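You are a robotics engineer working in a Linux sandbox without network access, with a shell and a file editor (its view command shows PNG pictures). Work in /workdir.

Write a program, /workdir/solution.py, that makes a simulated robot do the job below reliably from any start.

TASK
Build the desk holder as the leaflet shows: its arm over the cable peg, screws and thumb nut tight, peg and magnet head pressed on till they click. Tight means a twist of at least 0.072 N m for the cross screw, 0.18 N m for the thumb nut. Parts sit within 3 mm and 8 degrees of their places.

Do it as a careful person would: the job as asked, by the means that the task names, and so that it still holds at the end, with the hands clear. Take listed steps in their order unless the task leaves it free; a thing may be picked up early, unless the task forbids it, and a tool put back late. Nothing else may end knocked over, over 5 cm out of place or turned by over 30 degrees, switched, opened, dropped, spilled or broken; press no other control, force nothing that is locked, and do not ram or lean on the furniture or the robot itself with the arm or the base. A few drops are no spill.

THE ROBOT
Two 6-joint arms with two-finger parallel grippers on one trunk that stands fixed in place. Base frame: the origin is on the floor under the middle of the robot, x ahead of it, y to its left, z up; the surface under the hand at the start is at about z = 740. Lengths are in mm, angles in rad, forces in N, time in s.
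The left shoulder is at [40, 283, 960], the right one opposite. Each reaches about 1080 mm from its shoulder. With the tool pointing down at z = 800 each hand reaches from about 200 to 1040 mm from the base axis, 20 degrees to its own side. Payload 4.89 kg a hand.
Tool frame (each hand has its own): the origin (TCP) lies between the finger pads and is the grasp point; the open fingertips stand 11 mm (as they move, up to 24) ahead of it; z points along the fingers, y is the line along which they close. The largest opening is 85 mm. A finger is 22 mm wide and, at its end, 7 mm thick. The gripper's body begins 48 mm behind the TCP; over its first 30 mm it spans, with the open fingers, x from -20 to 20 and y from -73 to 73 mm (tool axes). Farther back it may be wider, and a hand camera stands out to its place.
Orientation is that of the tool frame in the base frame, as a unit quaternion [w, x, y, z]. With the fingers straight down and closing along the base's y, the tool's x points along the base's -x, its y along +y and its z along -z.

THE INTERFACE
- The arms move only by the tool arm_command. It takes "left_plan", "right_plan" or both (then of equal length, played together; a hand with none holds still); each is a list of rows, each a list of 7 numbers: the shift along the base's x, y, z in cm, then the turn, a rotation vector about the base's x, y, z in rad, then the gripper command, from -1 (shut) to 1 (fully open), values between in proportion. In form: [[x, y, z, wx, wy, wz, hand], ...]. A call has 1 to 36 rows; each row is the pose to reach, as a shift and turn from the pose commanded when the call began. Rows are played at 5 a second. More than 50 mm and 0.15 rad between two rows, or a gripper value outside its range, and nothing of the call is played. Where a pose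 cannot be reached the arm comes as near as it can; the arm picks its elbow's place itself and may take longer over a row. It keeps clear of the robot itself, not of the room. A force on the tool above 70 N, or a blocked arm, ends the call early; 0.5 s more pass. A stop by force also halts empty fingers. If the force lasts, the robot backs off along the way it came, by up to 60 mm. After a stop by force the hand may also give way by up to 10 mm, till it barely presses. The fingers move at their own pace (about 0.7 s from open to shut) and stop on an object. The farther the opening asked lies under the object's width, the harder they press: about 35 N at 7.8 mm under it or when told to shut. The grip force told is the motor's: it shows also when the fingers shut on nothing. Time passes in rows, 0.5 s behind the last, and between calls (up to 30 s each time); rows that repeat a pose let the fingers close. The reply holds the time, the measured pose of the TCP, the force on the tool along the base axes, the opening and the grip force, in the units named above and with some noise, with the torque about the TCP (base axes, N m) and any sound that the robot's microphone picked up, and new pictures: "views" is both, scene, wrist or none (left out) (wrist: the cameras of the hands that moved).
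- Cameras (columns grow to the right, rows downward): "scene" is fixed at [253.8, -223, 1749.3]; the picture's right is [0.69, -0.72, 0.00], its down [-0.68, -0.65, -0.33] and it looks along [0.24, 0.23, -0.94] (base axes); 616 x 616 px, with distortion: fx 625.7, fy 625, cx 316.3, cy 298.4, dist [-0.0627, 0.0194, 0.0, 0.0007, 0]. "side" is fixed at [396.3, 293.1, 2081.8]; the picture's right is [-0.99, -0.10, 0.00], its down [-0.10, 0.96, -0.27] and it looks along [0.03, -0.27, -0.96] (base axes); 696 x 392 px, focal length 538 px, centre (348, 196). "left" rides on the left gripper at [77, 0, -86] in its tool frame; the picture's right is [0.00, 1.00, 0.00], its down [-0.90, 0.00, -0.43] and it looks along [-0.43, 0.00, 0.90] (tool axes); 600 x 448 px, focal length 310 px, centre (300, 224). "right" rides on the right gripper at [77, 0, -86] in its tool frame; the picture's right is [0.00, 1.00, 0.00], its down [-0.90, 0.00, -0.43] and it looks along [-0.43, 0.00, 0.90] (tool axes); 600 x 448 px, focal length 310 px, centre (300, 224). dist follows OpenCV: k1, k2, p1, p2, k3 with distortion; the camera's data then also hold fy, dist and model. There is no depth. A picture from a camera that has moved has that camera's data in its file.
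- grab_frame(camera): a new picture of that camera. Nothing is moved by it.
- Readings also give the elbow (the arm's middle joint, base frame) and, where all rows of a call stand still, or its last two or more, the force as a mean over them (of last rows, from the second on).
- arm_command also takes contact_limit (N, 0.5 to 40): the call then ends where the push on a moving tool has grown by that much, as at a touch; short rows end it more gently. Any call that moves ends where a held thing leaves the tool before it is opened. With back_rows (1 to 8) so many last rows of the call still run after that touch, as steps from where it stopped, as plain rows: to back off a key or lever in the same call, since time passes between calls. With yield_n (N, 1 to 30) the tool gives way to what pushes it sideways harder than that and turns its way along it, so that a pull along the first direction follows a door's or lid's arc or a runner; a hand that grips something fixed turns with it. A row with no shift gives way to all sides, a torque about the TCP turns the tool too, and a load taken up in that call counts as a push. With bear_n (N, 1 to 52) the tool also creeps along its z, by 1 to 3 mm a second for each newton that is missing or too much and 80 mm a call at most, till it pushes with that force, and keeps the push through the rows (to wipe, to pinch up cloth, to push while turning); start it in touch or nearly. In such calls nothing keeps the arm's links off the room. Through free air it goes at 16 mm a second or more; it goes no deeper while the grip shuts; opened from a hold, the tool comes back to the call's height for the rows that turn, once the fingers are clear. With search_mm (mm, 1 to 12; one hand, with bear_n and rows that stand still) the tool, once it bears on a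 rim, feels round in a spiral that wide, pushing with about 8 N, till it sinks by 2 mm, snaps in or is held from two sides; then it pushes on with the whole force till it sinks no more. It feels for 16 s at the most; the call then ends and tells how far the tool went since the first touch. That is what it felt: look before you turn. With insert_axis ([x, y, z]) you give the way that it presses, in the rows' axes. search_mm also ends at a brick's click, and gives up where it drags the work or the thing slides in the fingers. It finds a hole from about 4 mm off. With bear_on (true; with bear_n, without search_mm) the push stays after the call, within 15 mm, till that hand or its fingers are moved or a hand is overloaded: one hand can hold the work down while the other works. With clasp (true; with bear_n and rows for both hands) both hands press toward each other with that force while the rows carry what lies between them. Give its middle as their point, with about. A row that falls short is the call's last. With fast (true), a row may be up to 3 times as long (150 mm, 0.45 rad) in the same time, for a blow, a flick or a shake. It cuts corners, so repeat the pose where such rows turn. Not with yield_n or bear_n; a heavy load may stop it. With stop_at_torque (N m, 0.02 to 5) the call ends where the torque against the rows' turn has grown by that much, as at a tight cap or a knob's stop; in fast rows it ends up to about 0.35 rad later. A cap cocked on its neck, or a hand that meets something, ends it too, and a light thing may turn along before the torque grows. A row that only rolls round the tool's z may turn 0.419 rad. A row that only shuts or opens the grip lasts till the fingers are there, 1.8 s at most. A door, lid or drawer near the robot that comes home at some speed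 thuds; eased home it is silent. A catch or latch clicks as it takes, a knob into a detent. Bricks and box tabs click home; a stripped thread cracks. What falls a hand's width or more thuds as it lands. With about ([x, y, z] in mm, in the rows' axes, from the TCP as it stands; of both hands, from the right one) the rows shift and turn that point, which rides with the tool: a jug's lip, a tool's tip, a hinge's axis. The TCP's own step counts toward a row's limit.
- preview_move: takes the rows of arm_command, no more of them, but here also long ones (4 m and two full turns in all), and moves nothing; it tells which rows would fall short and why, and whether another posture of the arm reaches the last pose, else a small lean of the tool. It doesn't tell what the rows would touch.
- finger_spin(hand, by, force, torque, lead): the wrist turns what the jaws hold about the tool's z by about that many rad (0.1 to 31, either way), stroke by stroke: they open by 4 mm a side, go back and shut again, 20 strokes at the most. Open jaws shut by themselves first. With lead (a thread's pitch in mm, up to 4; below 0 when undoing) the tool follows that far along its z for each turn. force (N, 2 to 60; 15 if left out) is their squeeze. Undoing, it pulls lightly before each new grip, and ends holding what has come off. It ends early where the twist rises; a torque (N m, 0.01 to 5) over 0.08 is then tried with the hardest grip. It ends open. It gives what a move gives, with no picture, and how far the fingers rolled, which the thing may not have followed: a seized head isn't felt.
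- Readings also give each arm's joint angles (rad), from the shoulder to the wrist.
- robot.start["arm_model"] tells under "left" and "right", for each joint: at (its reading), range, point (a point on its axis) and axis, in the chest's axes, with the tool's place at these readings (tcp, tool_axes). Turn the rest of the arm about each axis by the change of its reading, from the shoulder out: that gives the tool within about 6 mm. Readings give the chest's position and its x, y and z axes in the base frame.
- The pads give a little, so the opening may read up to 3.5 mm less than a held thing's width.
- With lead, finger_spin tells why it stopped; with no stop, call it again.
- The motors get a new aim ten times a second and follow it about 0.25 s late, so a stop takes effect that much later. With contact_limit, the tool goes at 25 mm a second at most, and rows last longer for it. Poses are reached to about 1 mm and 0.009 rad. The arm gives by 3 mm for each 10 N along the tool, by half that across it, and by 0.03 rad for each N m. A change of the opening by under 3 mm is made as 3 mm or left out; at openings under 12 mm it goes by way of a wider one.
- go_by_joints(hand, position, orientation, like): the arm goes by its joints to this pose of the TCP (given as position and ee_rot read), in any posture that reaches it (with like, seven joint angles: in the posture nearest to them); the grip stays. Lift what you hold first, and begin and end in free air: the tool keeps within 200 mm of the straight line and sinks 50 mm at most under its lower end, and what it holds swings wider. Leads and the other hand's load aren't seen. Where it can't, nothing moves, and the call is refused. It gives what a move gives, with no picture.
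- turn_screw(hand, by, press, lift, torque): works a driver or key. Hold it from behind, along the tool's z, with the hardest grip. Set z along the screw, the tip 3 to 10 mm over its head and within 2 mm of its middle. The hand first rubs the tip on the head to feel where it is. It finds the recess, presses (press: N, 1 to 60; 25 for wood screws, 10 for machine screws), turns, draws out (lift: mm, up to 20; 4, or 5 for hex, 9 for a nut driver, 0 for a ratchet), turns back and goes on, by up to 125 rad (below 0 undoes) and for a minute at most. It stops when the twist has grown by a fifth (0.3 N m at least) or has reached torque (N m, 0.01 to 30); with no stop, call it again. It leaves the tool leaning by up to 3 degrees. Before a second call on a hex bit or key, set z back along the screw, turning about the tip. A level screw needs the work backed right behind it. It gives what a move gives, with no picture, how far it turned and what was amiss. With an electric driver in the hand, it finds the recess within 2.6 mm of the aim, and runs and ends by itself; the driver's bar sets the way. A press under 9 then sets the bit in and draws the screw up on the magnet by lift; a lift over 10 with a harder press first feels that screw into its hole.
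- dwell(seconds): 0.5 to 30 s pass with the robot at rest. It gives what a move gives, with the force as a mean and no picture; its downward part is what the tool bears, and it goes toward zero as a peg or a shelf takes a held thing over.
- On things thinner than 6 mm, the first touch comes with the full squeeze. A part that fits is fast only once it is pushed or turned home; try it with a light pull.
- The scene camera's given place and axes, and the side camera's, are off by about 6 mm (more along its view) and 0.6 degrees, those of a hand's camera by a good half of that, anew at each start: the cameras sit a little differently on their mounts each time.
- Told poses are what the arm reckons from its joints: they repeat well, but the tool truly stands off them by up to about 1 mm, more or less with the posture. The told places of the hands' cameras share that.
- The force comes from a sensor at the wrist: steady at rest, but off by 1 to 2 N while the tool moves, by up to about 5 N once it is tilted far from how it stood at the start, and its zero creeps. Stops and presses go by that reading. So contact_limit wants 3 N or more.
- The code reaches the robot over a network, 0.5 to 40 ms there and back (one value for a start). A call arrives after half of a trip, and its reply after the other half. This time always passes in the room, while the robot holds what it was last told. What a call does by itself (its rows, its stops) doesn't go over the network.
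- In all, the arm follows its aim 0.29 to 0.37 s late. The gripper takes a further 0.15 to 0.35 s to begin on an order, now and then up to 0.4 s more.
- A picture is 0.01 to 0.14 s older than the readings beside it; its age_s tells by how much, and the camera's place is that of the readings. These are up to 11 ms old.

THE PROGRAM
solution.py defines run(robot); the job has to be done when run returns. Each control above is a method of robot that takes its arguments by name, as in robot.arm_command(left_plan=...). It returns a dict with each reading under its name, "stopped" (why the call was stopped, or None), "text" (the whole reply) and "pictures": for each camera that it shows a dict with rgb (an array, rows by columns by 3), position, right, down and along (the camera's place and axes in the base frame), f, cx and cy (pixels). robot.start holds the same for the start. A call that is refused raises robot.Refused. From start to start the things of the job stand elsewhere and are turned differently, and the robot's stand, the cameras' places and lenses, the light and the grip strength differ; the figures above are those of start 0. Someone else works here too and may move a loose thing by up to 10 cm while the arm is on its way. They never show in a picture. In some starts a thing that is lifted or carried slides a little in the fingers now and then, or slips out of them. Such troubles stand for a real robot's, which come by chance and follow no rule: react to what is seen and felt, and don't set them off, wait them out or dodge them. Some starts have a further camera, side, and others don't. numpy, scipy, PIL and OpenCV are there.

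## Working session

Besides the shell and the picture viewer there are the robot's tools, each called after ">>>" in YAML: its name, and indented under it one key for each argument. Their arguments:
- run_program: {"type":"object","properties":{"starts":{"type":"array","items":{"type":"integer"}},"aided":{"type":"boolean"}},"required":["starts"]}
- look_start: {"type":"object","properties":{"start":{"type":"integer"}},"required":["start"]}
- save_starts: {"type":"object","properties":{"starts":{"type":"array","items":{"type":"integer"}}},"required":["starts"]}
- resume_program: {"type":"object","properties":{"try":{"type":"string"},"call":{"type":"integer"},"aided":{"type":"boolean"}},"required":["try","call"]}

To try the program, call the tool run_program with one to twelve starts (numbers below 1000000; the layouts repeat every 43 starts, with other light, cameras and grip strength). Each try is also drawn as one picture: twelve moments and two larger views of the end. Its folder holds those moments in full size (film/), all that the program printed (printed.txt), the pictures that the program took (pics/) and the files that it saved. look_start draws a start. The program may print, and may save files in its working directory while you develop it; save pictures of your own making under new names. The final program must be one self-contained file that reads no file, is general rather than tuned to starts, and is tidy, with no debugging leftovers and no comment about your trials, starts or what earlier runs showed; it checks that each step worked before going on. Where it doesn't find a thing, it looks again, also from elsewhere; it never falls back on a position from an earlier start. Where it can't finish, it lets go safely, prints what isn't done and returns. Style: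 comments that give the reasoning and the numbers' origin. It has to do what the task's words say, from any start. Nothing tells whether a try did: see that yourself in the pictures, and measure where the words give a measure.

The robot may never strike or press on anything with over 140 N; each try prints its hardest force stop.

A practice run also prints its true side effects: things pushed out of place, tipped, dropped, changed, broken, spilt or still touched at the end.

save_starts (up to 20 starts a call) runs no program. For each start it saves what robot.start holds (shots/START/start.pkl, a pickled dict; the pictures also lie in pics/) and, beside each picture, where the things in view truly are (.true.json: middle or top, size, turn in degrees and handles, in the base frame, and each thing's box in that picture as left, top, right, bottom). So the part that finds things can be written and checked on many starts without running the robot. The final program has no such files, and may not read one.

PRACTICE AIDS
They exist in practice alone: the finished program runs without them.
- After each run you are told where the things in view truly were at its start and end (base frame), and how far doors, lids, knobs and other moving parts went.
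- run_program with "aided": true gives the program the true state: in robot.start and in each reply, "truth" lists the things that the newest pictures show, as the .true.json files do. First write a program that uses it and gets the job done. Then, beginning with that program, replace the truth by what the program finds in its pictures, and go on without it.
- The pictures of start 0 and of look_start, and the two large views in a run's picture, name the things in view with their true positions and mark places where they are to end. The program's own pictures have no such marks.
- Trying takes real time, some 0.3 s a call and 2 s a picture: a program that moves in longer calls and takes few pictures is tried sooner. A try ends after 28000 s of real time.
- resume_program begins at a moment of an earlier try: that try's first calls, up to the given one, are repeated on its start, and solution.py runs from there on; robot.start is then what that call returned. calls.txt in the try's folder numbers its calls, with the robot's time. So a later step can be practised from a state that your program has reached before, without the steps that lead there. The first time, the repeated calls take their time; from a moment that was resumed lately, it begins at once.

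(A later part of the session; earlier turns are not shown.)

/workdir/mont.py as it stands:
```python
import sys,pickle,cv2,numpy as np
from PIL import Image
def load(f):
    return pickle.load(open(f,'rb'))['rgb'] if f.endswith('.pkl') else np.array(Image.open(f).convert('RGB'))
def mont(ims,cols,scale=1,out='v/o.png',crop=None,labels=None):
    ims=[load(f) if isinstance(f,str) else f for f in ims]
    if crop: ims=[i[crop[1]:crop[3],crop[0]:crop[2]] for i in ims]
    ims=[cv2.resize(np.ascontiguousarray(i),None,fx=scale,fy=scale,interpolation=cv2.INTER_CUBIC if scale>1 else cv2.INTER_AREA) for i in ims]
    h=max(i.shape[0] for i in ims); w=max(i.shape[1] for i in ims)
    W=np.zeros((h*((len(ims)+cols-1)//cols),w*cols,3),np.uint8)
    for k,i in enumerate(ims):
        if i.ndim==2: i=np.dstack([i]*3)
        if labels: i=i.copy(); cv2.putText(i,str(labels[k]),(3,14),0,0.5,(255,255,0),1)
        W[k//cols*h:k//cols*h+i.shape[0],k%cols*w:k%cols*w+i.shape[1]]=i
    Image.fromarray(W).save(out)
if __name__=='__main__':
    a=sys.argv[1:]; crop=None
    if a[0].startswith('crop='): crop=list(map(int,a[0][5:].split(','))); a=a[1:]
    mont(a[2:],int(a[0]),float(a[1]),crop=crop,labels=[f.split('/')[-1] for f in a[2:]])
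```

>>> run_program:
  starts: [86,87,95]
  aided: true

```text
start 86: the program ran to its end; ended at 378 s after 281 calls; force stops 0; side effects: none; picture: runs/043_start86/film.png
truly, at the start (base frame, mm): flanged column middle [659.0, 99.0, 815.0], turned -173.0 degrees; foot cover middle [435.0, -59.0, 759.0], turned 11.0 degrees; holder arm middle [610.0, -160.0, 773.0], turned -90.0 degrees; nylon washer middle [495.0, -160.0, 762.0], turned -90.0 degrees; cross screw middle [515.0, 140.0, 771.0], turned -90.0 degrees; cross screw middle [515.0, 90.0, 771.0], turned -90.0 degrees; thumb nut middle [399.0, -187.0, 759.0], turned -175.0 degrees; magnet head middle [590.0, -311.0, 761.0], turned 150.0 degrees; cable peg middle [486.0, 67.0, 764.0], turned 83.0 degrees; cross screwdriver middle [553.0, 228.0, 854.0], turned 81.0 degrees; green-sealed box middle [648.0, 435.0, 807.0], turned -90.0 degrees; red-sealed box middle [706.0, 433.0, 807.0], turned -90.0 degrees; blue-sealed box middle [764.0, 435.0, 807.0], turned -90.0 degrees; orange-sealed box middle [822.0, 433.0, 807.0], turned -90.0 degrees; ribbed foam stand middle [735.0, 435.0, 757.0], turned -90.0 degrees; desk holder leaflet middle [862.0, -37.0, 873.0], turned -101.0 degrees
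truly, at the end (base frame, mm): flanged column middle [600.0, -31.0, 824.0], turned -90.0 degrees; foot cover middle [435.0, -59.0, 759.0], turned 11.0 degrees; holder arm middle [610.0, -160.0, 773.0], turned -90.0 degrees; nylon washer middle [495.0, -160.0, 762.0], turned -90.0 degrees; cross screw middle [600.0, -59.0, 767.0], turned -105.0 degrees; cross screw middle [600.0, -1.0, 767.0], turned -115.0 degrees; thumb nut middle [399.0, -187.0, 759.0], turned -175.0 degrees; magnet head middle [590.0, -311.0, 761.0], turned 150.0 degrees; cable peg middle [547.0, -30.0, 766.0], turned 83.0 degrees; export carton back bottom flap middle [646.0, 685.0, 751.0], turned to 0.0 degrees (shut 90.0, open 0.0); green-sealed box middle [648.0, 435.0, 807.0], turned -90.0 degrees; export carton right bottom flap middle [650.0, 655.0, 744.0], turned to -0.0 degrees (shut 90.0, open 0.0)
truly, parts that move: export carton back bottom flap turns from 90 (shut) to 0 (open) degrees: 0 at the start, 0 to 0 on the way, 0 at the end; export carton right bottom flap turns from 90 (shut) to 0 (open) degrees: -0 at the start, -0 to -0 on the way, -0 at the end
Starting over with pressing in the cable peg: the cable peg has already caught in its seat
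The desk holder is built.

start 87: the program ran to its end; ended at 403 s after 284 calls; force stops 0; side effects: none; picture: runs/043_start87/film.png
truly, at the start (base frame, mm): flanged column middle [463.0, 187.0, 815.0], turned 180.0 degrees; foot cover middle [318.0, -3.0, 759.0], turned 156.0 degrees; holder arm middle [510.0, -160.0, 773.0], turned -90.0 degrees; nylon washer middle [395.0, -160.0, 762.0], turned -90.0 degrees; cross screw middle [415.0, 140.0, 771.0], turned -90.0 degrees; cross screw middle [415.0, 90.0, 771.0], turned -90.0 degrees; thumb nut middle [338.0, -248.0, 759.0], turned -107.0 degrees; magnet head middle [520.0, -323.0, 761.0], turned 34.0 degrees; cable peg middle [475.0, 52.0, 764.0], turned -130.0 degrees; cross screwdriver middle [453.0, 228.0, 854.0], turned 81.0 degrees; desk holder leaflet middle [731.0, -81.0, 873.0], turned -92.0 degrees; green-sealed box middle [548.0, 435.0, 807.0], turned -90.0 degrees; red-sealed box middle [606.0, 433.0, 807.0], turned -90.0 degrees; blue-sealed box middle [664.0, 435.0, 807.0], turned -90.0 degrees; orange-sealed box middle [722.0, 433.0, 807.0], turned -90.0 degrees; ribbed foam stand middle [635.0, 435.0, 757.0], turned -90.0 degrees
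truly, at the end (base frame, mm): flanged column middle [500.0, -29.0, 824.0], turned 90.0 degrees; foot cover middle [318.0, -3.0, 759.0], turned 156.0 degrees; holder arm middle [510.0, -160.0, 773.0], turned -90.0 degrees; nylon washer middle [395.0, -160.0, 762.0], turned -90.0 degrees; thumb nut middle [338.0, -248.0, 759.0], turned -107.0 degrees; magnet head middle [520.0, -323.0, 761.0], turned 34.0 degrees; cable peg middle [447.0, -29.0, 766.0], turned -130.0 degrees; green-sealed box middle [548.0, 435.0, 807.0], turned -90.0 degrees; red-sealed box middle [606.0, 433.0, 807.0], turned -90.0 degrees; export carton back wall middle [660.0, 685.0, 751.0], turned to 178.0 degrees (shut 90.0, open 0.0); export carton right wall middle [660.0, 655.0, 744.0], turned to 2.0 degrees (shut 90.0, open 0.0); blue-sealed box middle [664.0, 435.0, 807.0], turned -90.0 degrees
truly, parts that move: export carton back bottom flap turns from 90 (shut) to 0 (open) degrees: 0 at the start, 0 to 0 on the way, 0 at the end; export carton right bottom flap turns from 90 (shut) to 0 (open) degrees: -0 at the start, -0 to -0 on the way, -0 at the end; export carton back wall turns from 90 (shut) to 0 (open) degrees: 178 at the start, 178 to 178 on the way, 178 at the end; export carton right wall turns from 90 (shut) to 0 (open) degrees: 2 at the start, 2 to 2 on the way, 2 at the end
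Starting over with pressing in the cable peg: the cable peg has already caught in its seat
The desk holder is built.

start 95: the program ran to its end; ended at 482 s after 336 calls; force stops 0; side effects: none; picture: runs/043_start95/film.png
truly, at the start (base frame, mm): flanged column middle [539.0, 219.0, 815.0], turned -106.0 degrees; foot cover middle [286.0, 209.0, 759.0], turned 69.0 degrees; holder arm middle [460.0, -110.0, 773.0], turned -90.0 degrees; nylon washer middle [345.0, -110.0, 762.0], turned -90.0 degrees; cross screw middle [365.0, 190.0, 771.0], turned -90.0 degrees; cross screw middle [365.0, 140.0, 771.0], turned -90.0 degrees; thumb nut middle [329.0, -41.0, 759.0], turned -62.0 degrees; magnet head middle [281.0, -266.0, 761.0], turned -57.0 degrees; cable peg middle [588.0, -6.0, 752.0], turned -142.0 degrees; cross screwdriver middle [403.0, 278.0, 854.0], turned 81.0 degrees; desk holder leaflet middle [698.0, -57.0, 873.0], turned -94.0 degrees; blue-sealed box middle [614.0, 485.0, 807.0], turned -90.0 degrees; red-sealed box middle [556.0, 483.0, 807.0], turned -90.0 degrees; orange-sealed box middle [672.0, 483.0, 807.0], turned -90.0 degrees; green-sealed box middle [498.0, 485.0, 807.0], turned -90.0 degrees; ribbed foam stand middle [585.0, 485.0, 757.0], turned -90.0 degrees
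truly, at the end (base frame, mm): flanged column middle [450.0, 20.0, 824.0], turned -90.0 degrees; foot cover middle [286.0, 209.0, 759.0], turned 69.0 degrees; holder arm middle [460.0, -110.0, 773.0], turned -90.0 degrees; nylon washer middle [345.0, -110.0, 762.0], turned -90.0 degrees; cross screw middle [450.0, -9.0, 767.0], turned -114.0 degrees; cross screw middle [450.0, 49.0, 767.0], turned -84.0 degrees; thumb nut middle [329.0, -41.0, 759.0], turned -62.0 degrees; magnet head middle [281.0, -266.0, 761.0], turned -57.0 degrees; cable peg middle [397.0, 20.0, 766.0], turned -130.0 degrees; green-sealed box middle [498.0, 485.0, 807.0], turned -90.0 degrees; red-sealed box middle [556.0, 483.0, 807.0], turned -90.0 degrees; blue-sealed box middle [614.0, 485.0, 807.0], turned -90.0 degrees; export carton back wall middle [610.0, 735.0, 751.0], turned to 178.0 degrees (shut 90.0, open 0.0); orange-sealed box middle [672.0, 483.0, 807.0], turned -90.0 degrees; ribbed foam stand middle [585.0, 485.0, 757.0], turned -90.0 degrees; cross screwdriver middle [403.0, 278.0, 854.0], turned 81.0 degrees
truly, parts that move: export carton back wall turns from 90 (shut) to 0 (open) degrees: 178 at the start, 178 to 178 on the way, 178 at the end; export carton back bottom flap turns from 90 (shut) to 0 (open) degrees: 0 at the start, 0 to 0 on the way, 0 at the end; export carton right bottom flap turns from 90 (shut) to 0 (open) degrees: -0 at the start, -0 to -0 on the way, -0 at the end
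Starting over with pressing in the cable peg: the cable peg has already caught in its seat
The desk holder is built.
```

```bash
cd /workdir && for s in 86 87 95; do grep -a -E "INJECT|measure \[(cab|scr)|!! " runs/043_start$s/log.txt | sed 's/\[fit.*\] v/v/' | cut -c1-100; echo; done
```

```text
  101 INJECT
  109 measure [cable peg] -> inf v15 true(12 2 20 t12)
  144 !! pick Retry the cable peg has already caught in its seat v18 
  152 measure [cable peg] -> 9.06 v20 true(11 -0 22 t2)
  173 measure [cable peg] -> 0.86 v22 true(11 -0 14 t1)
  285 INJECT
  300 measure [screw] -> -0.17 v37 true(-21 170 19 t0)(64 29 15 t0)
  366 INJECT
  373 measure [screw] -> -0.45 v43 true(64 -29 15 t0)(64 29 15 t0)

   97 INJECT
  105 measure [cable peg] -> inf v15 true(12 2 21 t12)
  140 !! pick Retry the cable peg has already caught in its seat v18 
  148 measure [cable peg] -> 7.02 v20 true(11 0 22 t3)
  174 measure [cable peg] -> 0.52 v22 true(12 0 15 t0)
  308 INJECT
  325 measure [screw] -> 0.42 v37 true(-20 170 20 t0)(65 29 16 t0)
  390 INJECT
  399 measure [screw] -> -5.25 v43 true(62 -30 18 t75)(65 29 16 t0)

  188 INJECT
  198 measure [cable peg] -> inf v23 true(14 -1 19 t12)
  234 !! pick Retry the cable peg has already caught in its seat v26 
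  242 measure [cable peg] -> 6.79 v28 true(12 0 20 t2)
  265 measure [cable peg] -> 0.77 v30 true(12 0 14 t1)
  385 INJECT
  401 measure [screw] -> -0.18 v45 true(-20 170 19 t0)(65 29 15 t0)
  469 INJECT
  478 measure [screw] -> 0.24 v51 true(65 -29 15 t0)(65 29 15 t0)
```

```bash
cd /workdir && cat src/f_job.py
```

```text
# ---------------------------------------------------------------- the job

# The task asks for 0.072 and 0.18 N m.  These are well above that and above the sensor's noise of 0.015 N m.
SCREW_TORQUE, NUT_TORQUE = 0.15, 0.3
PULL = 1.5              # N: more than any part weighs, less than it takes to tip the base
SCREW_TRAVEL = 4.0      # from sitting on its thread to tight
# A part counts as placed within this; the task allows 3 mm and 8 degrees, the rest is for the error of measuring.
NEAR, UPRIGHT = 2.2, 6.0


class Job(Bench):
    """The leaflet's steps."""

    def __init__(self, robot):
        base = Part("base", BASE, None, BASE_IN_NEST, entry=0, lean=0, pose=BASE_IN_NEST)
        self.peg = Part("cable peg", PEG, base, shift(-28, 0, 2), entry=7, lean=60, loose=7)
        self.column = column = Part("column", COLUMN, base, shift(25, 0, 9), entry=3, lean=20)
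        self.screws = [Part("screw", SCREW, column, shift(0, y, -1), entry=6, lean=60, drop=2.5,
                            home=shift(-20, tube, 12), socket=10) for y, tube in ((29, 120), (-29, 170))]
        self.driver = Part("screwdriver", DRIVER, self.screws[0], shift(0, 0, 14), entry=0, lean=0,
                           home=shift(19.5, 255, 0), socket=70)
        self.cover = Part("foot cover", COVER, column, turn(Z, 90), entry=126, lean=35)
        self.arm = Part("arm", ARM, column, shift(0, 0, 105), entry=21, lean=25, home=shift(100.5, -130, 8))
        self.washer = Part("washer", WASHER, column, shift(0, 0, 115), entry=11, lean=25, drop=1.5,
                           home=shift(-40, -130, 8))
        self.nut = Part("thumb nut", NUT, column, shift(0, 0, 119), entry=7, lean=0, loose=6)
        self.head = Part("magnet head", HEAD, self.arm, shift(-53, 0, 17), entry=9, lean=20, loose=6)
        super().__init__(robot, base, [self.peg, column, *self.screws, self.driver, self.cover, self.arm, self.washer,
                                       self.nut, self.head])
        self.grasp = None       # the plan by which the load is held
        self.unloaded = None    # what the hand felt when it last touched nothing

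    def steps(self):
        return [("finding the parts", self.get_ready),
                ("pressing in the cable peg", lambda: self.press_on(self.peg)),
                ("setting the column in its pocket", lambda: self.set_on(self.column)),
                ("setting the first screw in", lambda: self.set_on(self.column, self.screws[0])),
                ("setting the second screw in", lambda: self.set_on(self.screws[1])),
                ("tightening the screws", self.tighten_screws),
                ("sliding the foot cover on", lambda: self.set_on(self.cover)),
                ("setting the arm on", lambda: self.set_on(self.arm)),
                ("setting the washer on", lambda: self.set_on(self.washer)),
                ("screwing the thumb nut tight", self.screw_nut_on),
                ("pressing on the magnet head", lambda: self.press_on(self.head))]

    def attempt(self, name, step):
        for _ in range(14):
            try:
                self.let_go()
                return step()
            except (Retry, self.hand.robot.Refused) as reason:
                print(f"Starting over with {name}: {reason}")
        raise GiveUp("it failed each time")

    def withdraw(self):
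        """Leaves what is held and takes the hand away, or at least up."""
        try:
            self.attempt("taking the hand away", self.park)
        except GiveUp:
            self.hand.move(raised(self.hand.tool, 60), step=5, contact_limit=8)

    # ------------------------------------------------------------ taking and leaving parts

    def fetch(self, part):
        """Takes the part in a grip that suits its seat, setting it down in between if need be."""
        for regrips in range(5):
            share = self.locate(part)
            # If its pose is in doubt or two tries have failed, it is first moved as it lies, and failing that, pushed.
            tries = 0 if part.is_home else part.misses_at(part.pose) % 4
            part.misses.append(part.pose)
            plan = self.plan_fitting(part) if share and tries < 2 else None
            if not (plan or regrips or tries > 2):
                plan = self.plan_clearing(part)
            if not plan:
                self.nudge(part)
                raise Retry(f"there is no way to grip the {part.name}")
            self.pick(part, plan, share if tries < 2 else 0)
            if self.grasp.final:
                return
            self.set_down()
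        raise Retry(f"the {part.name} would not stand upright")

    def nudge(self, part):
        """Pushes the part toward open space with the shut fingertips; so high up that it tips over if on edge."""
        skin, others, pushes = apply(part.pose, part.shape.skin), self.solids(part), []
        middle = apply(part.pose, part.shape.middle)
        for bearing, spin, lean in itertools.product(range(0, 360, 20), range(0, 360, 45), (0, -20, 20, -35, 35)):
            way, tool = turn(Z, bearing)[:3, 0], turn(Z, bearing + spin) @ turn(Y, lean) @ DOWN
            fingers = apply(tool, gripper_skin(0)[0])
            front = (fingers[fingers[:, 2] < fingers[:, 2].min() + 8] @ way).max()
            lane = skin[np.abs((skin - middle) @ np.cross(Z, way)) < 11]
            point = np.r_[middle[:2], max(lane[:, 2].max() - 6, lane[:, 2].min() + 1.5)]
            back = ((lane[lane[:, 2] > point[2]] - point) @ way).min()
            start = shift(point - fingers[:, 2].min() * Z + way * (back - front - 3)) @ tool
            end = shift(28 * way) @ start
            gaps = [distances(others, skin + run * way + 2 * Z).min() for run in (0, 5, 15, 25)]
            if (min(gaps[1:]) > min(gaps[0], 0) and gaps[-1] > 0
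                    and all(min(self.room(self.hand, pose, 0, others)) > 0 for pose in (start, end))):
                ahead = (point + 40 * way)[None]
                space = distances(FIXTURES + self.things(part), ahead, 60)[0] - distances([PALLET], ahead, 100)[0]
                pushes.append((abs(lean) / 4 - space + 200 * (way @ part.pose[:3, 2]), raised(start, 25), end))
        over = self.go_to_one_of([push[:2] for push in pushes], 0, 3)
        self.hand.move(raised(over, -25), next(end for _, pose, end in pushes if pose is over), step=3, contact_limit=6)
        self.hand.move(raised(self.hand.tool, 25))

    def pick(self, part, plan, share):
        """Checks from just above that the part is still there, then grips and lifts it."""
        hand, shape = plan.hand, part.shape
        tool = plan.pose @ plan.hold
        hover = apply(plan.pose, shape.skin)[:, 2].max() - apply(tool, gripper_skin(round(plan.opening))[0])[:, 2].min()
        self.arrive(raised(tool, max(hover, 6) + 14), plan.opening)
        play = 0.15 if part.socket and part.is_home else 1.5
        spread = (play, play, 0, 0, 0, 0.02 if shape.symmetry else 0)
        found = fit(shape, plan.pose, [self.look()], self.solids(part), spread)
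        if found.share < 0.5 * share:
            raise Retry(f"the {part.name} is no longer where it was")
        part.pose, tool, self.unloaded = found.pose, found.pose @ plan.hold, hand.feel()
        if stop := hand.move(raised(tool, 10), contact_limit=6) or hand.home_in(tool, 10, 20 * Z, contact_limit=6):
            raise Retry(stop)
        hand.set_jaw(0)
        if not -plan.grip.give < hand.opening - plan.grip.width < 2.5 + 2 * shape.slop:
            hand.set_jaw(plan.opening)
            raise Retry(f"the fingers missed the {part.name}")
        # The pads centre the part between them; along them it keeps whatever the hand was off by.
        self.held = shift((inv(hand.tool) @ tool)[:3, 3] * (1, 0, 1)) @ inv(plan.hold)
        self.load, self.grasp, part.fitted, part.misses = part, plan, False, []
        self.draw_out()
        self.check_load()
        if shape in (COLUMN, DRIVER):       # long enough to stay behind while the fingers slide up along them
            self.look_at_load()

    def draw_out(self):
        """Lifts the held part gently off the bench, or clear of the socket or seat that it is in."""
        hand, part = self.hand, self.load
        start, pose = hand.tool, hand.tool @ self.held
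        if norm((pose - part.place)[:3, 3]) < min(part.entry + 2, 12):
            if part is self.nut:
                self.spin(-1)
                hand.set_jaw(0)
            # The base stands loose in its nest, so a part that has caught in its seat would carry it off.
            hand.move(raised(hand.tool, 4), step=2)
            if (hand.feel() - self.unloaded)[0] < -PULL:
                hand.move(start, step=2)
                foot = shift(pose[:3, 3])       # it may have caught by being cocked, so it is set straight
                hand.move(foot @ swing(pose[:3, 2], Z) @ inv(foot) @ start, step=1, contact_limit=8)
                self.release()
                raise Retry(f"the {part.name} has already caught in its seat")
        rise = 20
        for place, depth in ((part.home, part.socket), (part.place, part.entry)):
            if place is not None and norm((pose - place)[:2, 3]) < 10:
                rise = max(rise, place[2, 3] + depth + 12 - pose[2, 3])
        if stop := hand.move(raised(hand.tool, rise), step=4, contact_limit=8):
            raise Retry(stop)

    def check_hold(self, view):
        """Measures how the part sits in the fingers: its weight may have made it slide, swivel or lag in a turn."""
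        shape, grip = self.load.shape, self.grasp.grip
        guess = view.tool @ self.held
        pads = shift(apply(guess, grip.point))      # y along the jaws, z as nearly up as their faces allow
        across = unit(np.cross(view.tool[:3, 1], Z))
        pads[:3, :3] = np.c_[across, view.tool[:3, 1], np.cross(across, view.tool[:3, 1])]
        may_spin = bool(shape.symmetry and not grip.flat)
        lopsided = abs(apply(inv(pads) @ guess, shape.balance)[0]) > 4
        play = 0.05 if shape in (SCREW, DRIVER) else 0.3        # their outlines tell less than the grip itself did
        found = fit(shape, guess, [view], (), (play, 0.15, play, 0.003, play / 60, 0.02 * may_spin), 3, pads)
        # Each further kind of change must explain the picture clearly better.  A screw is seen end on and held
        # by so little that it falls before a slide would show.
        slides = [0, 3, 6, 9, *range(13, 50 if shape in (COLUMN, DRIVER) else 14, 4)]
        pushed_up = list(range(-20, 0, 4)) * (shape is DRIVER)      # by pressing on the screws, as far as the palm
        kinds = (pushed_up + slides, [0], 0.14), (slides[:5], range(-24, 25, 8), 0.08 if lopsided else 0.2)
        for slides, swivels, margin in () if shape is SCREW else kinds:
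            spread = (0.5, 0.15, 1.5, 0.003, 0.05 if len(swivels) > 1 else 0.005, 0.04 * may_spin)
            changes = itertools.product(slides, swivels, (-7, 0, 7) if may_spin else [0])
            poses = [pads @ shift(0, 0, -slide) @ turn(Y, swivel) @ inv(pads) @ guess @ grip.spin(spin)
                     for slide, swivel, spin in changes]
            other = max((fit(shape, pose, [view], (), spread, 5, pads) for pose in poses), key=Fit.rank)
            if other.share > found.share + margin:
                found = other
        self.held = inv(view.tool) @ found.pose
        return found

    def check_load(self):
        if self.hand.opening < self.grasp.grip.width - self.grasp.grip.give - 1.5:
            raise Retry(f"the {self.load.name} slipped")

    def look_at_load(self):
        """Takes a picture of the held part and makes sure that the grip is still fit for the goal."""
        self.check_load()
        before, view = self.held, self.look()
        self.check_hold(view)
        moved = (view.tool @ (self.held - before))[:3, 3]
        if norm(moved) > 2.5:
            tips, rest = self.room(self.hand, self.grasp.goal @ inv(self.held), self.grasp.opening, self.solids())
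            # The column's pocket is too shallow to be told from its rim, once the grip is known less exactly.
            if rest < -1 or self.grasp.final and (tips < -1 or moved[2] < -11 or self.load is self.column):
                raise Retry(f"the {self.load.name} has shifted in the fingers")
        return view

    def hover(self, pose):
        """Brings the held part to this pose near its goal and looks at both.  Returns the view."""
        for _ in range(3):
            held = self.held
            self.travel(pose @ inv(held))
            view = self.look_at_load()
            if norm((self.held - held)[:3, 3]) < 2.5:
                break
        self.unloaded = self.hand.feel()
        return view

    def bring_over(self, height, aside=(0, 0)):
        """Brings the held part exactly this far over its goal, which follows the part that it goes on."""
        grasp, host = self.grasp, self.load.host
        view = self.hover(raised(grasp.goal, height + 12))
        if grasp.final:
            on_host = inv(host.pose) @ grasp.goal
            self.track(host, [view])
            grasp.goal = host.pose @ on_host
        self.hand.home_in(shift(*aside, height) @ grasp.goal @ inv(self.held), 12, self.held[:3, 3], contact_limit=4)

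    def height(self):
        """How far the held part is above its goal."""
        return (self.hand.tool @ self.held - self.grasp.goal)[2, 3]

    def lower(self, past):
        """Lowers the held part till it touches, at most this far past its goal.  Returns its height."""
        hand, depth = self.hand, self.height() + past
        if hand.move(raised(hand.commanded, -depth), step=1.2 if depth < 30 else 2.5, contact_limit=4):
            self.check_load()
            hand.press(4, rows=5)
        return self.height()

    def insert(self, entry, loose=0.0):
        """Lowers the held part in or onto its goal, feeling around wherever it lands on a rim."""
        past = 0 if self.grasp.final and self.load.drop else 1.5
        due = loose + min(0.4 * entry, 1.7)     # heights are felt to about 1.2 mm
        for tries in range(3):
            if tries:
                self.draw_out()
            self.bring_over(entry + 2)
            before, height, caught = np.inf, self.lower(past), True
            while caught and due < height < before - 1:
                self.hand.press(9, rows=3, search_mm=4)
                caught = "it sank" in self.hand.reply["text"]
                self.check_load()
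                before, height = height, self.lower(past)
                caught = caught or height < before - 2
            # A part that is caught from all sides but seems high may have slid down unseen; a look will tell.
            if caught and height <= (loose + min(0.6 * entry, 6) if tries else due):
                return
        raise Retry(f"the {self.load.name} would not go in")

    def tap_in(self, entry, asides):
        """Sets a long part in, trying these offsets in turn.  Dragged over the rim, it would swivel in the pads."""
        is_column = self.load is self.column
        for aside in asides:
            self.bring_over(entry + (2 if is_column else 6), aside)
            depth = entry - self.lower(past=1.5)
            if depth > entry / 2 if is_column else depth > 15 and self.is_in_bore():
                return
            self.draw_out()
        raise Retry(f"the {self.load.name} would not go in")

    def is_in_bore(self):
        """Whether the held part, just lifted, meets a wall on both sides along the jaws, where it can't swivel."""
        hand, lifted = self.hand, raised(self.hand.tool, 4)
        hand.move(lifted)
        walls = [hand.move(lifted @ shift(0, side, 0), step=1, contact_limit=3) for side in (-12, 12)]
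        hand.move(lifted, raised(lifted, -3))
        return all(walls)

    def release(self):
        """Opens the fingers and lifts them clear of the part."""
        hand, part = self.hand, self.load
        part.pose, self.load = hand.tool @ self.held, None
        hand.set_jaw(self.grasp.opening)
        tips = apply(hand.tool, gripper_skin(round(hand.opening))[0])
        hand.move(raised(hand.tool, apply(part.pose, part.shape.skin)[:, 2].max() - tips[:, 2].min() + 12), step=8)

    def set_down(self):
        """Leaves the held part at its goal: in its socket, or on the mat."""
        if not (self.load.socket and self.grasp.goal[2, 2] > 0.99):
            self.bring_over(6)
            self.lower(past=8)
        elif self.load is self.driver:
            # The bore takes the tip from 2.5 mm off.  A swivel in the pads moves it across the line between them.
            across = unit(np.cross((self.grasp.goal @ inv(self.held))[:3, 1], Z))[:2]
            self.tap_in(self.load.socket, np.outer((0, -4, 4, -8, 8, -12, 12), across))
        else:
            self.insert(self.load.socket)
        self.release()

    def let_go(self):
        """After a failure: sets down what is still held, as it is turned, or notes that it is lost."""
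        hand, part, grasp = self.hand, self.load, self.grasp
        if part is None:
            return
        hand.stay(4)
        taken_from, part.pose = part.pose, hand.tool @ self.held
        if hand.opening < 2:
            below = raised(part.pose, -apply(part.pose, part.shape.skin)[:, 2].min())
            part.pose, self.load = next(filter(part.is_over, (taken_from, part.place)), below), None
            return
        grasp.grip = replace(grasp.grip, width=min(grasp.grip.width, hand.opening + 2))     # it may hang by an end
        self.check_hold(self.look())
        part.pose = hand.tool @ self.held
        grasp.failures += 1
        if grasp.failures > 3:      # there seems to be no way to a better place
            hand.move(raised(hand.tool, TABLE_Z - hand.tool[2, 3]), step=3, contact_limit=4)
            self.release()
        else:
            grasp.goal, grasp.final = self.refuge(), False
            self.draw_out()
            self.set_down()

    def refuge(self):
        """A pose in which the held part can be left without tilting it: in its socket, or at a free place."""
        hand, part = self.hand, self.load
        if part.socket and degrees_between(part.pose[:3, 2], Z) < 30:
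            upright = swing(part.pose[:3, 2], Z) @ shift(-part.pose[:3, 3]) @ part.pose
            poses = [part.home @ turn(Z, spin) @ upright for spin in range(0, 360, 30)]
        else:
            poses = [pose for _, pose in self.free_poses(part, part.pose, 6)] or [self.grasp.pose]
        solids = self.solids()

        def cost(tool):
            room = min(self.room(hand, tool, self.grasp.opening, solids)[1], 8)
            return self.effort(hand, tool) - 5 * room + norm((tool - hand.tool)[:2, 3]) / 100

        tools = sorted((pose @ inv(self.held) for pose in poses), key=cost)
        return next((tool for tool in tools if hand.reaches([raised(tool, 130), tool])), tools[0]) @ self.held

    # ------------------------------------------------------------ fitting parts

    def track(self, host, views):
        """Measures where the base is in its nest and where the host is on it, as the arm reckons them here."""
        load = self.load.shape.at(views[0].tool @ self.held) if self.load else []
        found = fit(BASE, self.base.pose, views, self.things() + load, (0.7, 0.7, 0, 0, 0, 0.01))
        if found.share > 0.3:
            motion = found.pose @ inv(self.base.pose)
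            for part in [self.base] + [part for part in self.parts if part.fitted]:
                part.pose = motion @ part.pose
        if host.shape in (COLUMN, ARM):
            play = (0.2, 0.2, 0, 0, 0, 0.03 if host.shape is ARM else 0.003)
            found = fit(host.shape, host.pose, views, self.things(host) + load, play, frame=host.pose)
            if found.share > 0.3:
                host.pose = found.pose

    def measure(self, part):
        """How far the part stands above its seat, by two pictures; inf unless it is upright and straight over it."""
        if not part.is_over(part.place):
            return np.inf
        shape = part.shape
        views = self.views_of(apply(part.pose, shape.middle))
        self.track(part.host, views)
        seat, solids = part.place, self.solids(part)

        def best(offsets, spread):
            return max((fit(shape, shift(offset) @ seat, views, solids, spread) for offset in offsets), key=Fit.rank)

        on_axis = best(grid([0], [0], (-4, 0, 3, 6)), (0.2, 0.2, 1, 0.005, 0.005, 0.05))
        anywhere = best(grid((-3, 0, 3), (-3, 0, 3), (-3, 1, 5)), (2, 2, 3, 0.03, 0.03, 0.05))
        found = anywhere if anywhere.share > on_axis.share + 0.06 else on_axis
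        off = apply(inv(seat) @ found.pose, shape.middle) - shape.middle
        askew = np.degrees(norm(rotation_vector(inv(seat) @ found.pose)[:3 if shape.symmetry else 2]))
        lowest = -2 * NEAR - SCREW_TRAVEL * (shape is SCREW)
        part.fitted = found.share > 0.35 and norm(off[:2]) < NEAR and off[2] > lowest and askew < UPRIGHT
        if not part.fitted:
            return np.inf
        part.pose = fit(shape, raised(seat, off[2] * (abs(off[2]) > NEAR)), views, solids, (0.5, 0.5, 0, 0, 0, 0.03),
                        frame=seat).pose
        return off[2]

    def put_on(self, part):
        self.fetch(part)
        if part is self.column:     # its pocket has 0.8 mm of play each way
            self.tap_in(part.entry, [(0, 0), (-0.6, 0), (0.6, 0), (0, -0.6), (0, 0.6)])
        else:
            self.insert(part.entry - part.drop, part.loose)

    def set_on(self, *parts):
        """Sets each of these parts on its seat, unless it is seen to be there."""
        for part in parts:
            if self.measure(part) > NEAR:
                self.put_on(part)
                self.release()
                if self.measure(part) > NEAR:
                    raise Retry(f"the {part.name} is not on its seat")

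    def press_on(self, part):
        """Sets the part on and presses it till it clicks: in the grip, or else with the shut fingertips."""
        if (height := self.measure(part)) == np.inf:
            self.put_on(part)
            # A leaning hand only starts it in its seat: under more force it would swivel in the pads.
            straight = degrees_between(self.hand.tool[:3, 2], -Z) < 15
            part.tight = self.click(22 if straight else 10, search_mm=4) or straight and self.click(36)
            self.hand.move(raised(self.hand.tool, -2))      # eases the push, or the fingers would flick it over
            self.release()
            height = self.measure(part)
        if part.fitted and (height > NEAR or not part.tight):
            top = apply(part.pose, (0, 0, part.shape.size[2] + finger_reach(0)))
            over = self.go_to_one_of([(0, shift(top + 20 * Z) @ spin @ DOWN) for spin in part.shape.spins], 0, 12)
            self.hand.move(raised(over, -24), step=3, contact_limit=4)
            part.tight = self.click(25) or self.click(52) or part.tight
            self.hand.move(over)
            height = self.measure(part)
        if height > NEAR:
            raise Retry(f"the {part.name} did not go home")

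    def click(self, force, **options):
        """Presses with this force; tells whether something clicked."""
        self.hand.press(force, rows=8, **options)
        clicked = "snap" in str(self.hand.reply.get("heard"))
        self.hand.press(force, rows=4)
        return clicked or "snap" in str(self.hand.reply.get("heard"))

    def tighten_screws(self):
        driver = self.driver
        for screw in self.screws:
            if not screw.tight:
                self.tighten(screw)
        if self.load is None and not driver.is_home:
            self.fetch(driver)
        if self.load:
            self.grasp.goal, self.grasp.final = driver.home, False
            self.set_down()
        self.locate(driver)
        if not driver.is_home:
            raise Retry("the screwdriver is not in its holder")
        for screw in self.screws:
            screw.tight = self.measure(screw) < NEAR - SCREW_TRAVEL
        if not all(screw.tight for screw in self.screws):
            raise Retry("a screw is not down on the flange")

    def tighten(self, screw):
        self.driver.host = screw
        if self.load is None:
            self.set_on(screw)      # a falling driver may have knocked it out
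            self.fetch(self.driver)
        hand, stop = self.hand, True
        for _ in range(10):
            if stop:
                self.aim_driver()
            else:
                hand.move(raised(hand.tool, 3))
            self.unloaded = hand.feel()
            stop = hand.skill("turn_screw", by=60, press=10, lift=4, torque=SCREW_TORQUE)
            self.check_load()
            screw.tight = "twist" in str(stop)
            if stop:
                self.free_bit()
            if screw.tight:
                return
        raise Retry("the screw would not get tight")

    def aim_driver(self):
        """Finds the driver's tip against a plain part of the base, then brings it 5 mm over the screw."""
        goal = self.grasp.goal
        goal[:3, 3] = self.driver.place[:3, 3]
        slant = apply(goal @ inv(self.held), self.hand.camera.told_mount[:3, 3]) - goal[:3, 3]
        backdrop = apply(self.base.pose, (-5, 20 * np.sign(goal[1, 3]), 9))
        view = self.hover(shift(backdrop + slant * 32 / slant[2] - goal[:3, 3]) @ goal)
        tip, pads = self.held[:3, 3], apply(self.held, self.grasp.grip.point)
        offset = find_tip(view, apply(view.tool, tip)) or 0
        self.held = shift(pads) @ swing(unit(tip - pads), unit(tip + offset * X - pads)) @ shift(-pads) @ self.held
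        if abs(self.held[0, 3]) > 4.5:
            raise Retry("the screwdriver has swivelled in the fingers")
        self.bring_over(5)

    def free_bit(self):
        """Draws the bit out by feel.  Under the last twist it is wedged and would lift the base from its nest."""
        hand, lifted = self.hand, 0
        for _ in range(30):
            push, twist = hand.feel() - self.unloaded
            tip = (hand.tool @ self.held)[:3, 3]
            rise = -2 if push < -PULL else 0 if abs(twist) > 0.035 else 2
            back = np.clip(-twist / 3, -0.04, 0.04)
            hand.move(turned_about(tip, (0, 0, rise, 0, 0, back)) @ hand.commanded)
            lifted += rise
            if lifted >= 10:
                return self.draw_out()
        raise GiveUp("the screwdriver is stuck in the screw")

    def screw_nut_on(self):
        self.put_on(self.nut)
        stop = self.spin(1)
        self.release()
        if self.measure(self.nut) > NEAR or "torque asked for" not in str(stop):
            raise Retry("the thumb nut is not tight on the washer")

    def spin(self, sense):
        """Spins the held nut on (1) or off (-1) its thread, an M6 of 1 mm pitch.  Returns why that ended."""
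        for _ in range(5):
            if stop := self.hand.skill("finger_spin", by=20 * sense, force=15, lead=sense,
                                       torque=NUT_TORQUE if sense > 0 else 2 * NUT_TORQUE):
                return stop
        return None


def run(robot):
    job = Job(robot)
    steps = job.steps()
    try:
        while steps:
            job.attempt(*steps[0])
            steps.pop(0)
        print("The desk holder is built.")
    except GiveUp as reason:
        print(f"Stopped at {steps[0][0]}: {reason}.  Not done: {', '.join(name for name, _ in steps)}.")
    job.withdraw()
```

```bash
cd /workdir && cat build.sh && cat dev/lib.py && ls runs | tail -30
```

```text
#!/bin/sh
# ./build.sh  -> with logging ; ./build.sh final -> clean
cd /workdir
if [ "$1" = final ]; then cat src/*.py > solution.py; else cat src/*.py dev/log.py $1 > solution.py; fi
python3 -c "import runpy; runpy.run_path('solution.py')" ; rm -f log.txt; wc -l solution.py
import sys,glob,pickle,time; sys.path[:0]=['/workdir','/workdir/dev']
exec(''.join(open(f).read() for f in sorted(glob.glob('/workdir/src/*.py'))))
from mont import mont
np.set_printoptions(suppress=True,precision=2,linewidth=200)
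def ld(f): return pickle.load(open(f,'rb'))
def tool_of(P):
    T=shift(P['tp']); T[:3,:3]=P['tR']; return T
def take(C,f):
    P=ld(f); v=C.take(P,tool_of(P),P['width']); v.P=P; return v
def over(view,items,c=None,half=60,scale=4,g=.7):
    """crop about c with outlines of (shape,pose) items"""
    c=view.project(apply(items[0][1],items[0][0].middle) if c is None else c)
    M=np.array([[scale,0,(half-c[0])*scale],[0,scale,(half-c[1])*scale]])
    im=cv2.warpAffine((255*(view.rgb/255)**g).astype(np.uint8),M,(int(2*half*scale),)*2,flags=cv2.INTER_CUBIC)
    for sh,T in items:
        for p in view.outline(sh,T)[1]: cv2.circle(im,tuple(np.rint((M@[*p,1])*8).astype(int).tolist()),7,(255,255,0),-1,cv2.LINE_AA,3)
    return im
def show(T,sh=None):
    p=T[:3,3] if sh is None else apply(T,sh.middle)
    return '(%.1f %.1f %.1f t%.0f y%.0f)'%(*p,degrees_between(T[:3,2],Z),np.degrees(np.arctan2(T[1,0],T[0,0])))
def cams11():
    O=np.array([485,70,752.]); CC={}
    for h in('right','left'):
        C=CC[h]=Camera(); C.pallet=C.first_guess=shift(O)
        for f in sorted(glob.glob(f'runs/004_start11/cal_{h}_*.pkl')): C.learn(take(C,f))
    def get(f):
        P=ld(f); e=P['tR'].T@(P['position']-P['tp']); return take(CC['left' if e[1]>.4 else 'right'],f)
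    return get
def lv(run,n):
    """view n of a logged run"""
    d=ld(f'{run}/v{n}.pkl'); C=Camera(); C.pallet,C.error,C.told_mount,C.cast=d['pallet'],d['error'],d['mount'],d['cast']
    P=dict(d['picture']); P['rgb']=cv2.imdecode(d['png'],1) if 'png' in d else np.zeros((448,600,3),np.uint8); v=View(P,C,d['opening']); v.d=d; v.n=n; return v
SH=[PEG,COLUMN,SCREW,SCREW,DRIVER,COVER,ARM,WASHER,NUT,HEAD]
def world(v,without=()):
    L=copy.copy(LEAFLET); L.pose,L.half=v.d['leaflet']
    return FLOORS+FIXTURES+ROOM+[L]+[s for i,(sh,T) in enumerate(zip(SH,v.d['poses'])) if T is not None and i not in without for s in sh.at(T)]
class Stub:
    class Refused(Exception): pass
    def __init__(s): s.start=ld(sorted(glob.glob('/workdir/shots/*/start.pkl'))[0])
    def preview_move(s,**k): return {'text':'ok'}
def job_at(run,n):
    v=lv(run,n); j=Job(Stub())
    for h in j.hands: h.camera=v.camera; h.camera.sightings=[1]
    j.park=lambda:None
    for p,T in zip(j.parts,v.d['poses']): p.pose=T
    j.base.pose=v.d['base']; L=copy.copy(LEAFLET); L.pose,L.half=v.d['leaflet']; j.leaflet=L
    j.hand=[h for h in j.hands if h.name==v.d['hand']][0]
    j.hand.reached=j.hand.aim=v.camera.pallet@v.tool
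    return j,v
def att(T):
    a=np.degrees(attitude(T)); return '[%.0f %.0f %.0f lean %.0f %.0f spin %.0f]'%(*T[:3,3],*a)
def tryplan(j,p):
    t=time.time()
    try: x=j.plan(p); print(p.name,'%.1f'%(time.time()-t),x.hand.name,att(x.pose@x.hold),att(x.goal@x.hold),x.opening,x.grip.point,x.grip.past,x.final,show(x.goal)); return x
    except AttributeError: print(p.name,'FAIL %.1f'%(time.time()-t))
def last(r): return len(glob.glob(r+'/v*.pkl'))
def tr(v,names): return [(t['name'].split()[-1],*map(int,t['centre']),int(t['yaw']),t['tilt']) for t in v.d['truth'] if any(t['name'].endswith(n) for n in names)]
039_start71
039_start72
039_start73
039_start74
039_start75
039_start76
039_start77
039_start78
039_start79
039_start80
039_start81
039_start82
040_start78
041_start57
041_start78
042_start86
042_start87
042_start88
042_start89
042_start90
042_start91
042_start92
042_start93
042_start94
042_start95
042_start96
042_start97
043_start86
043_start87
043_start95
```

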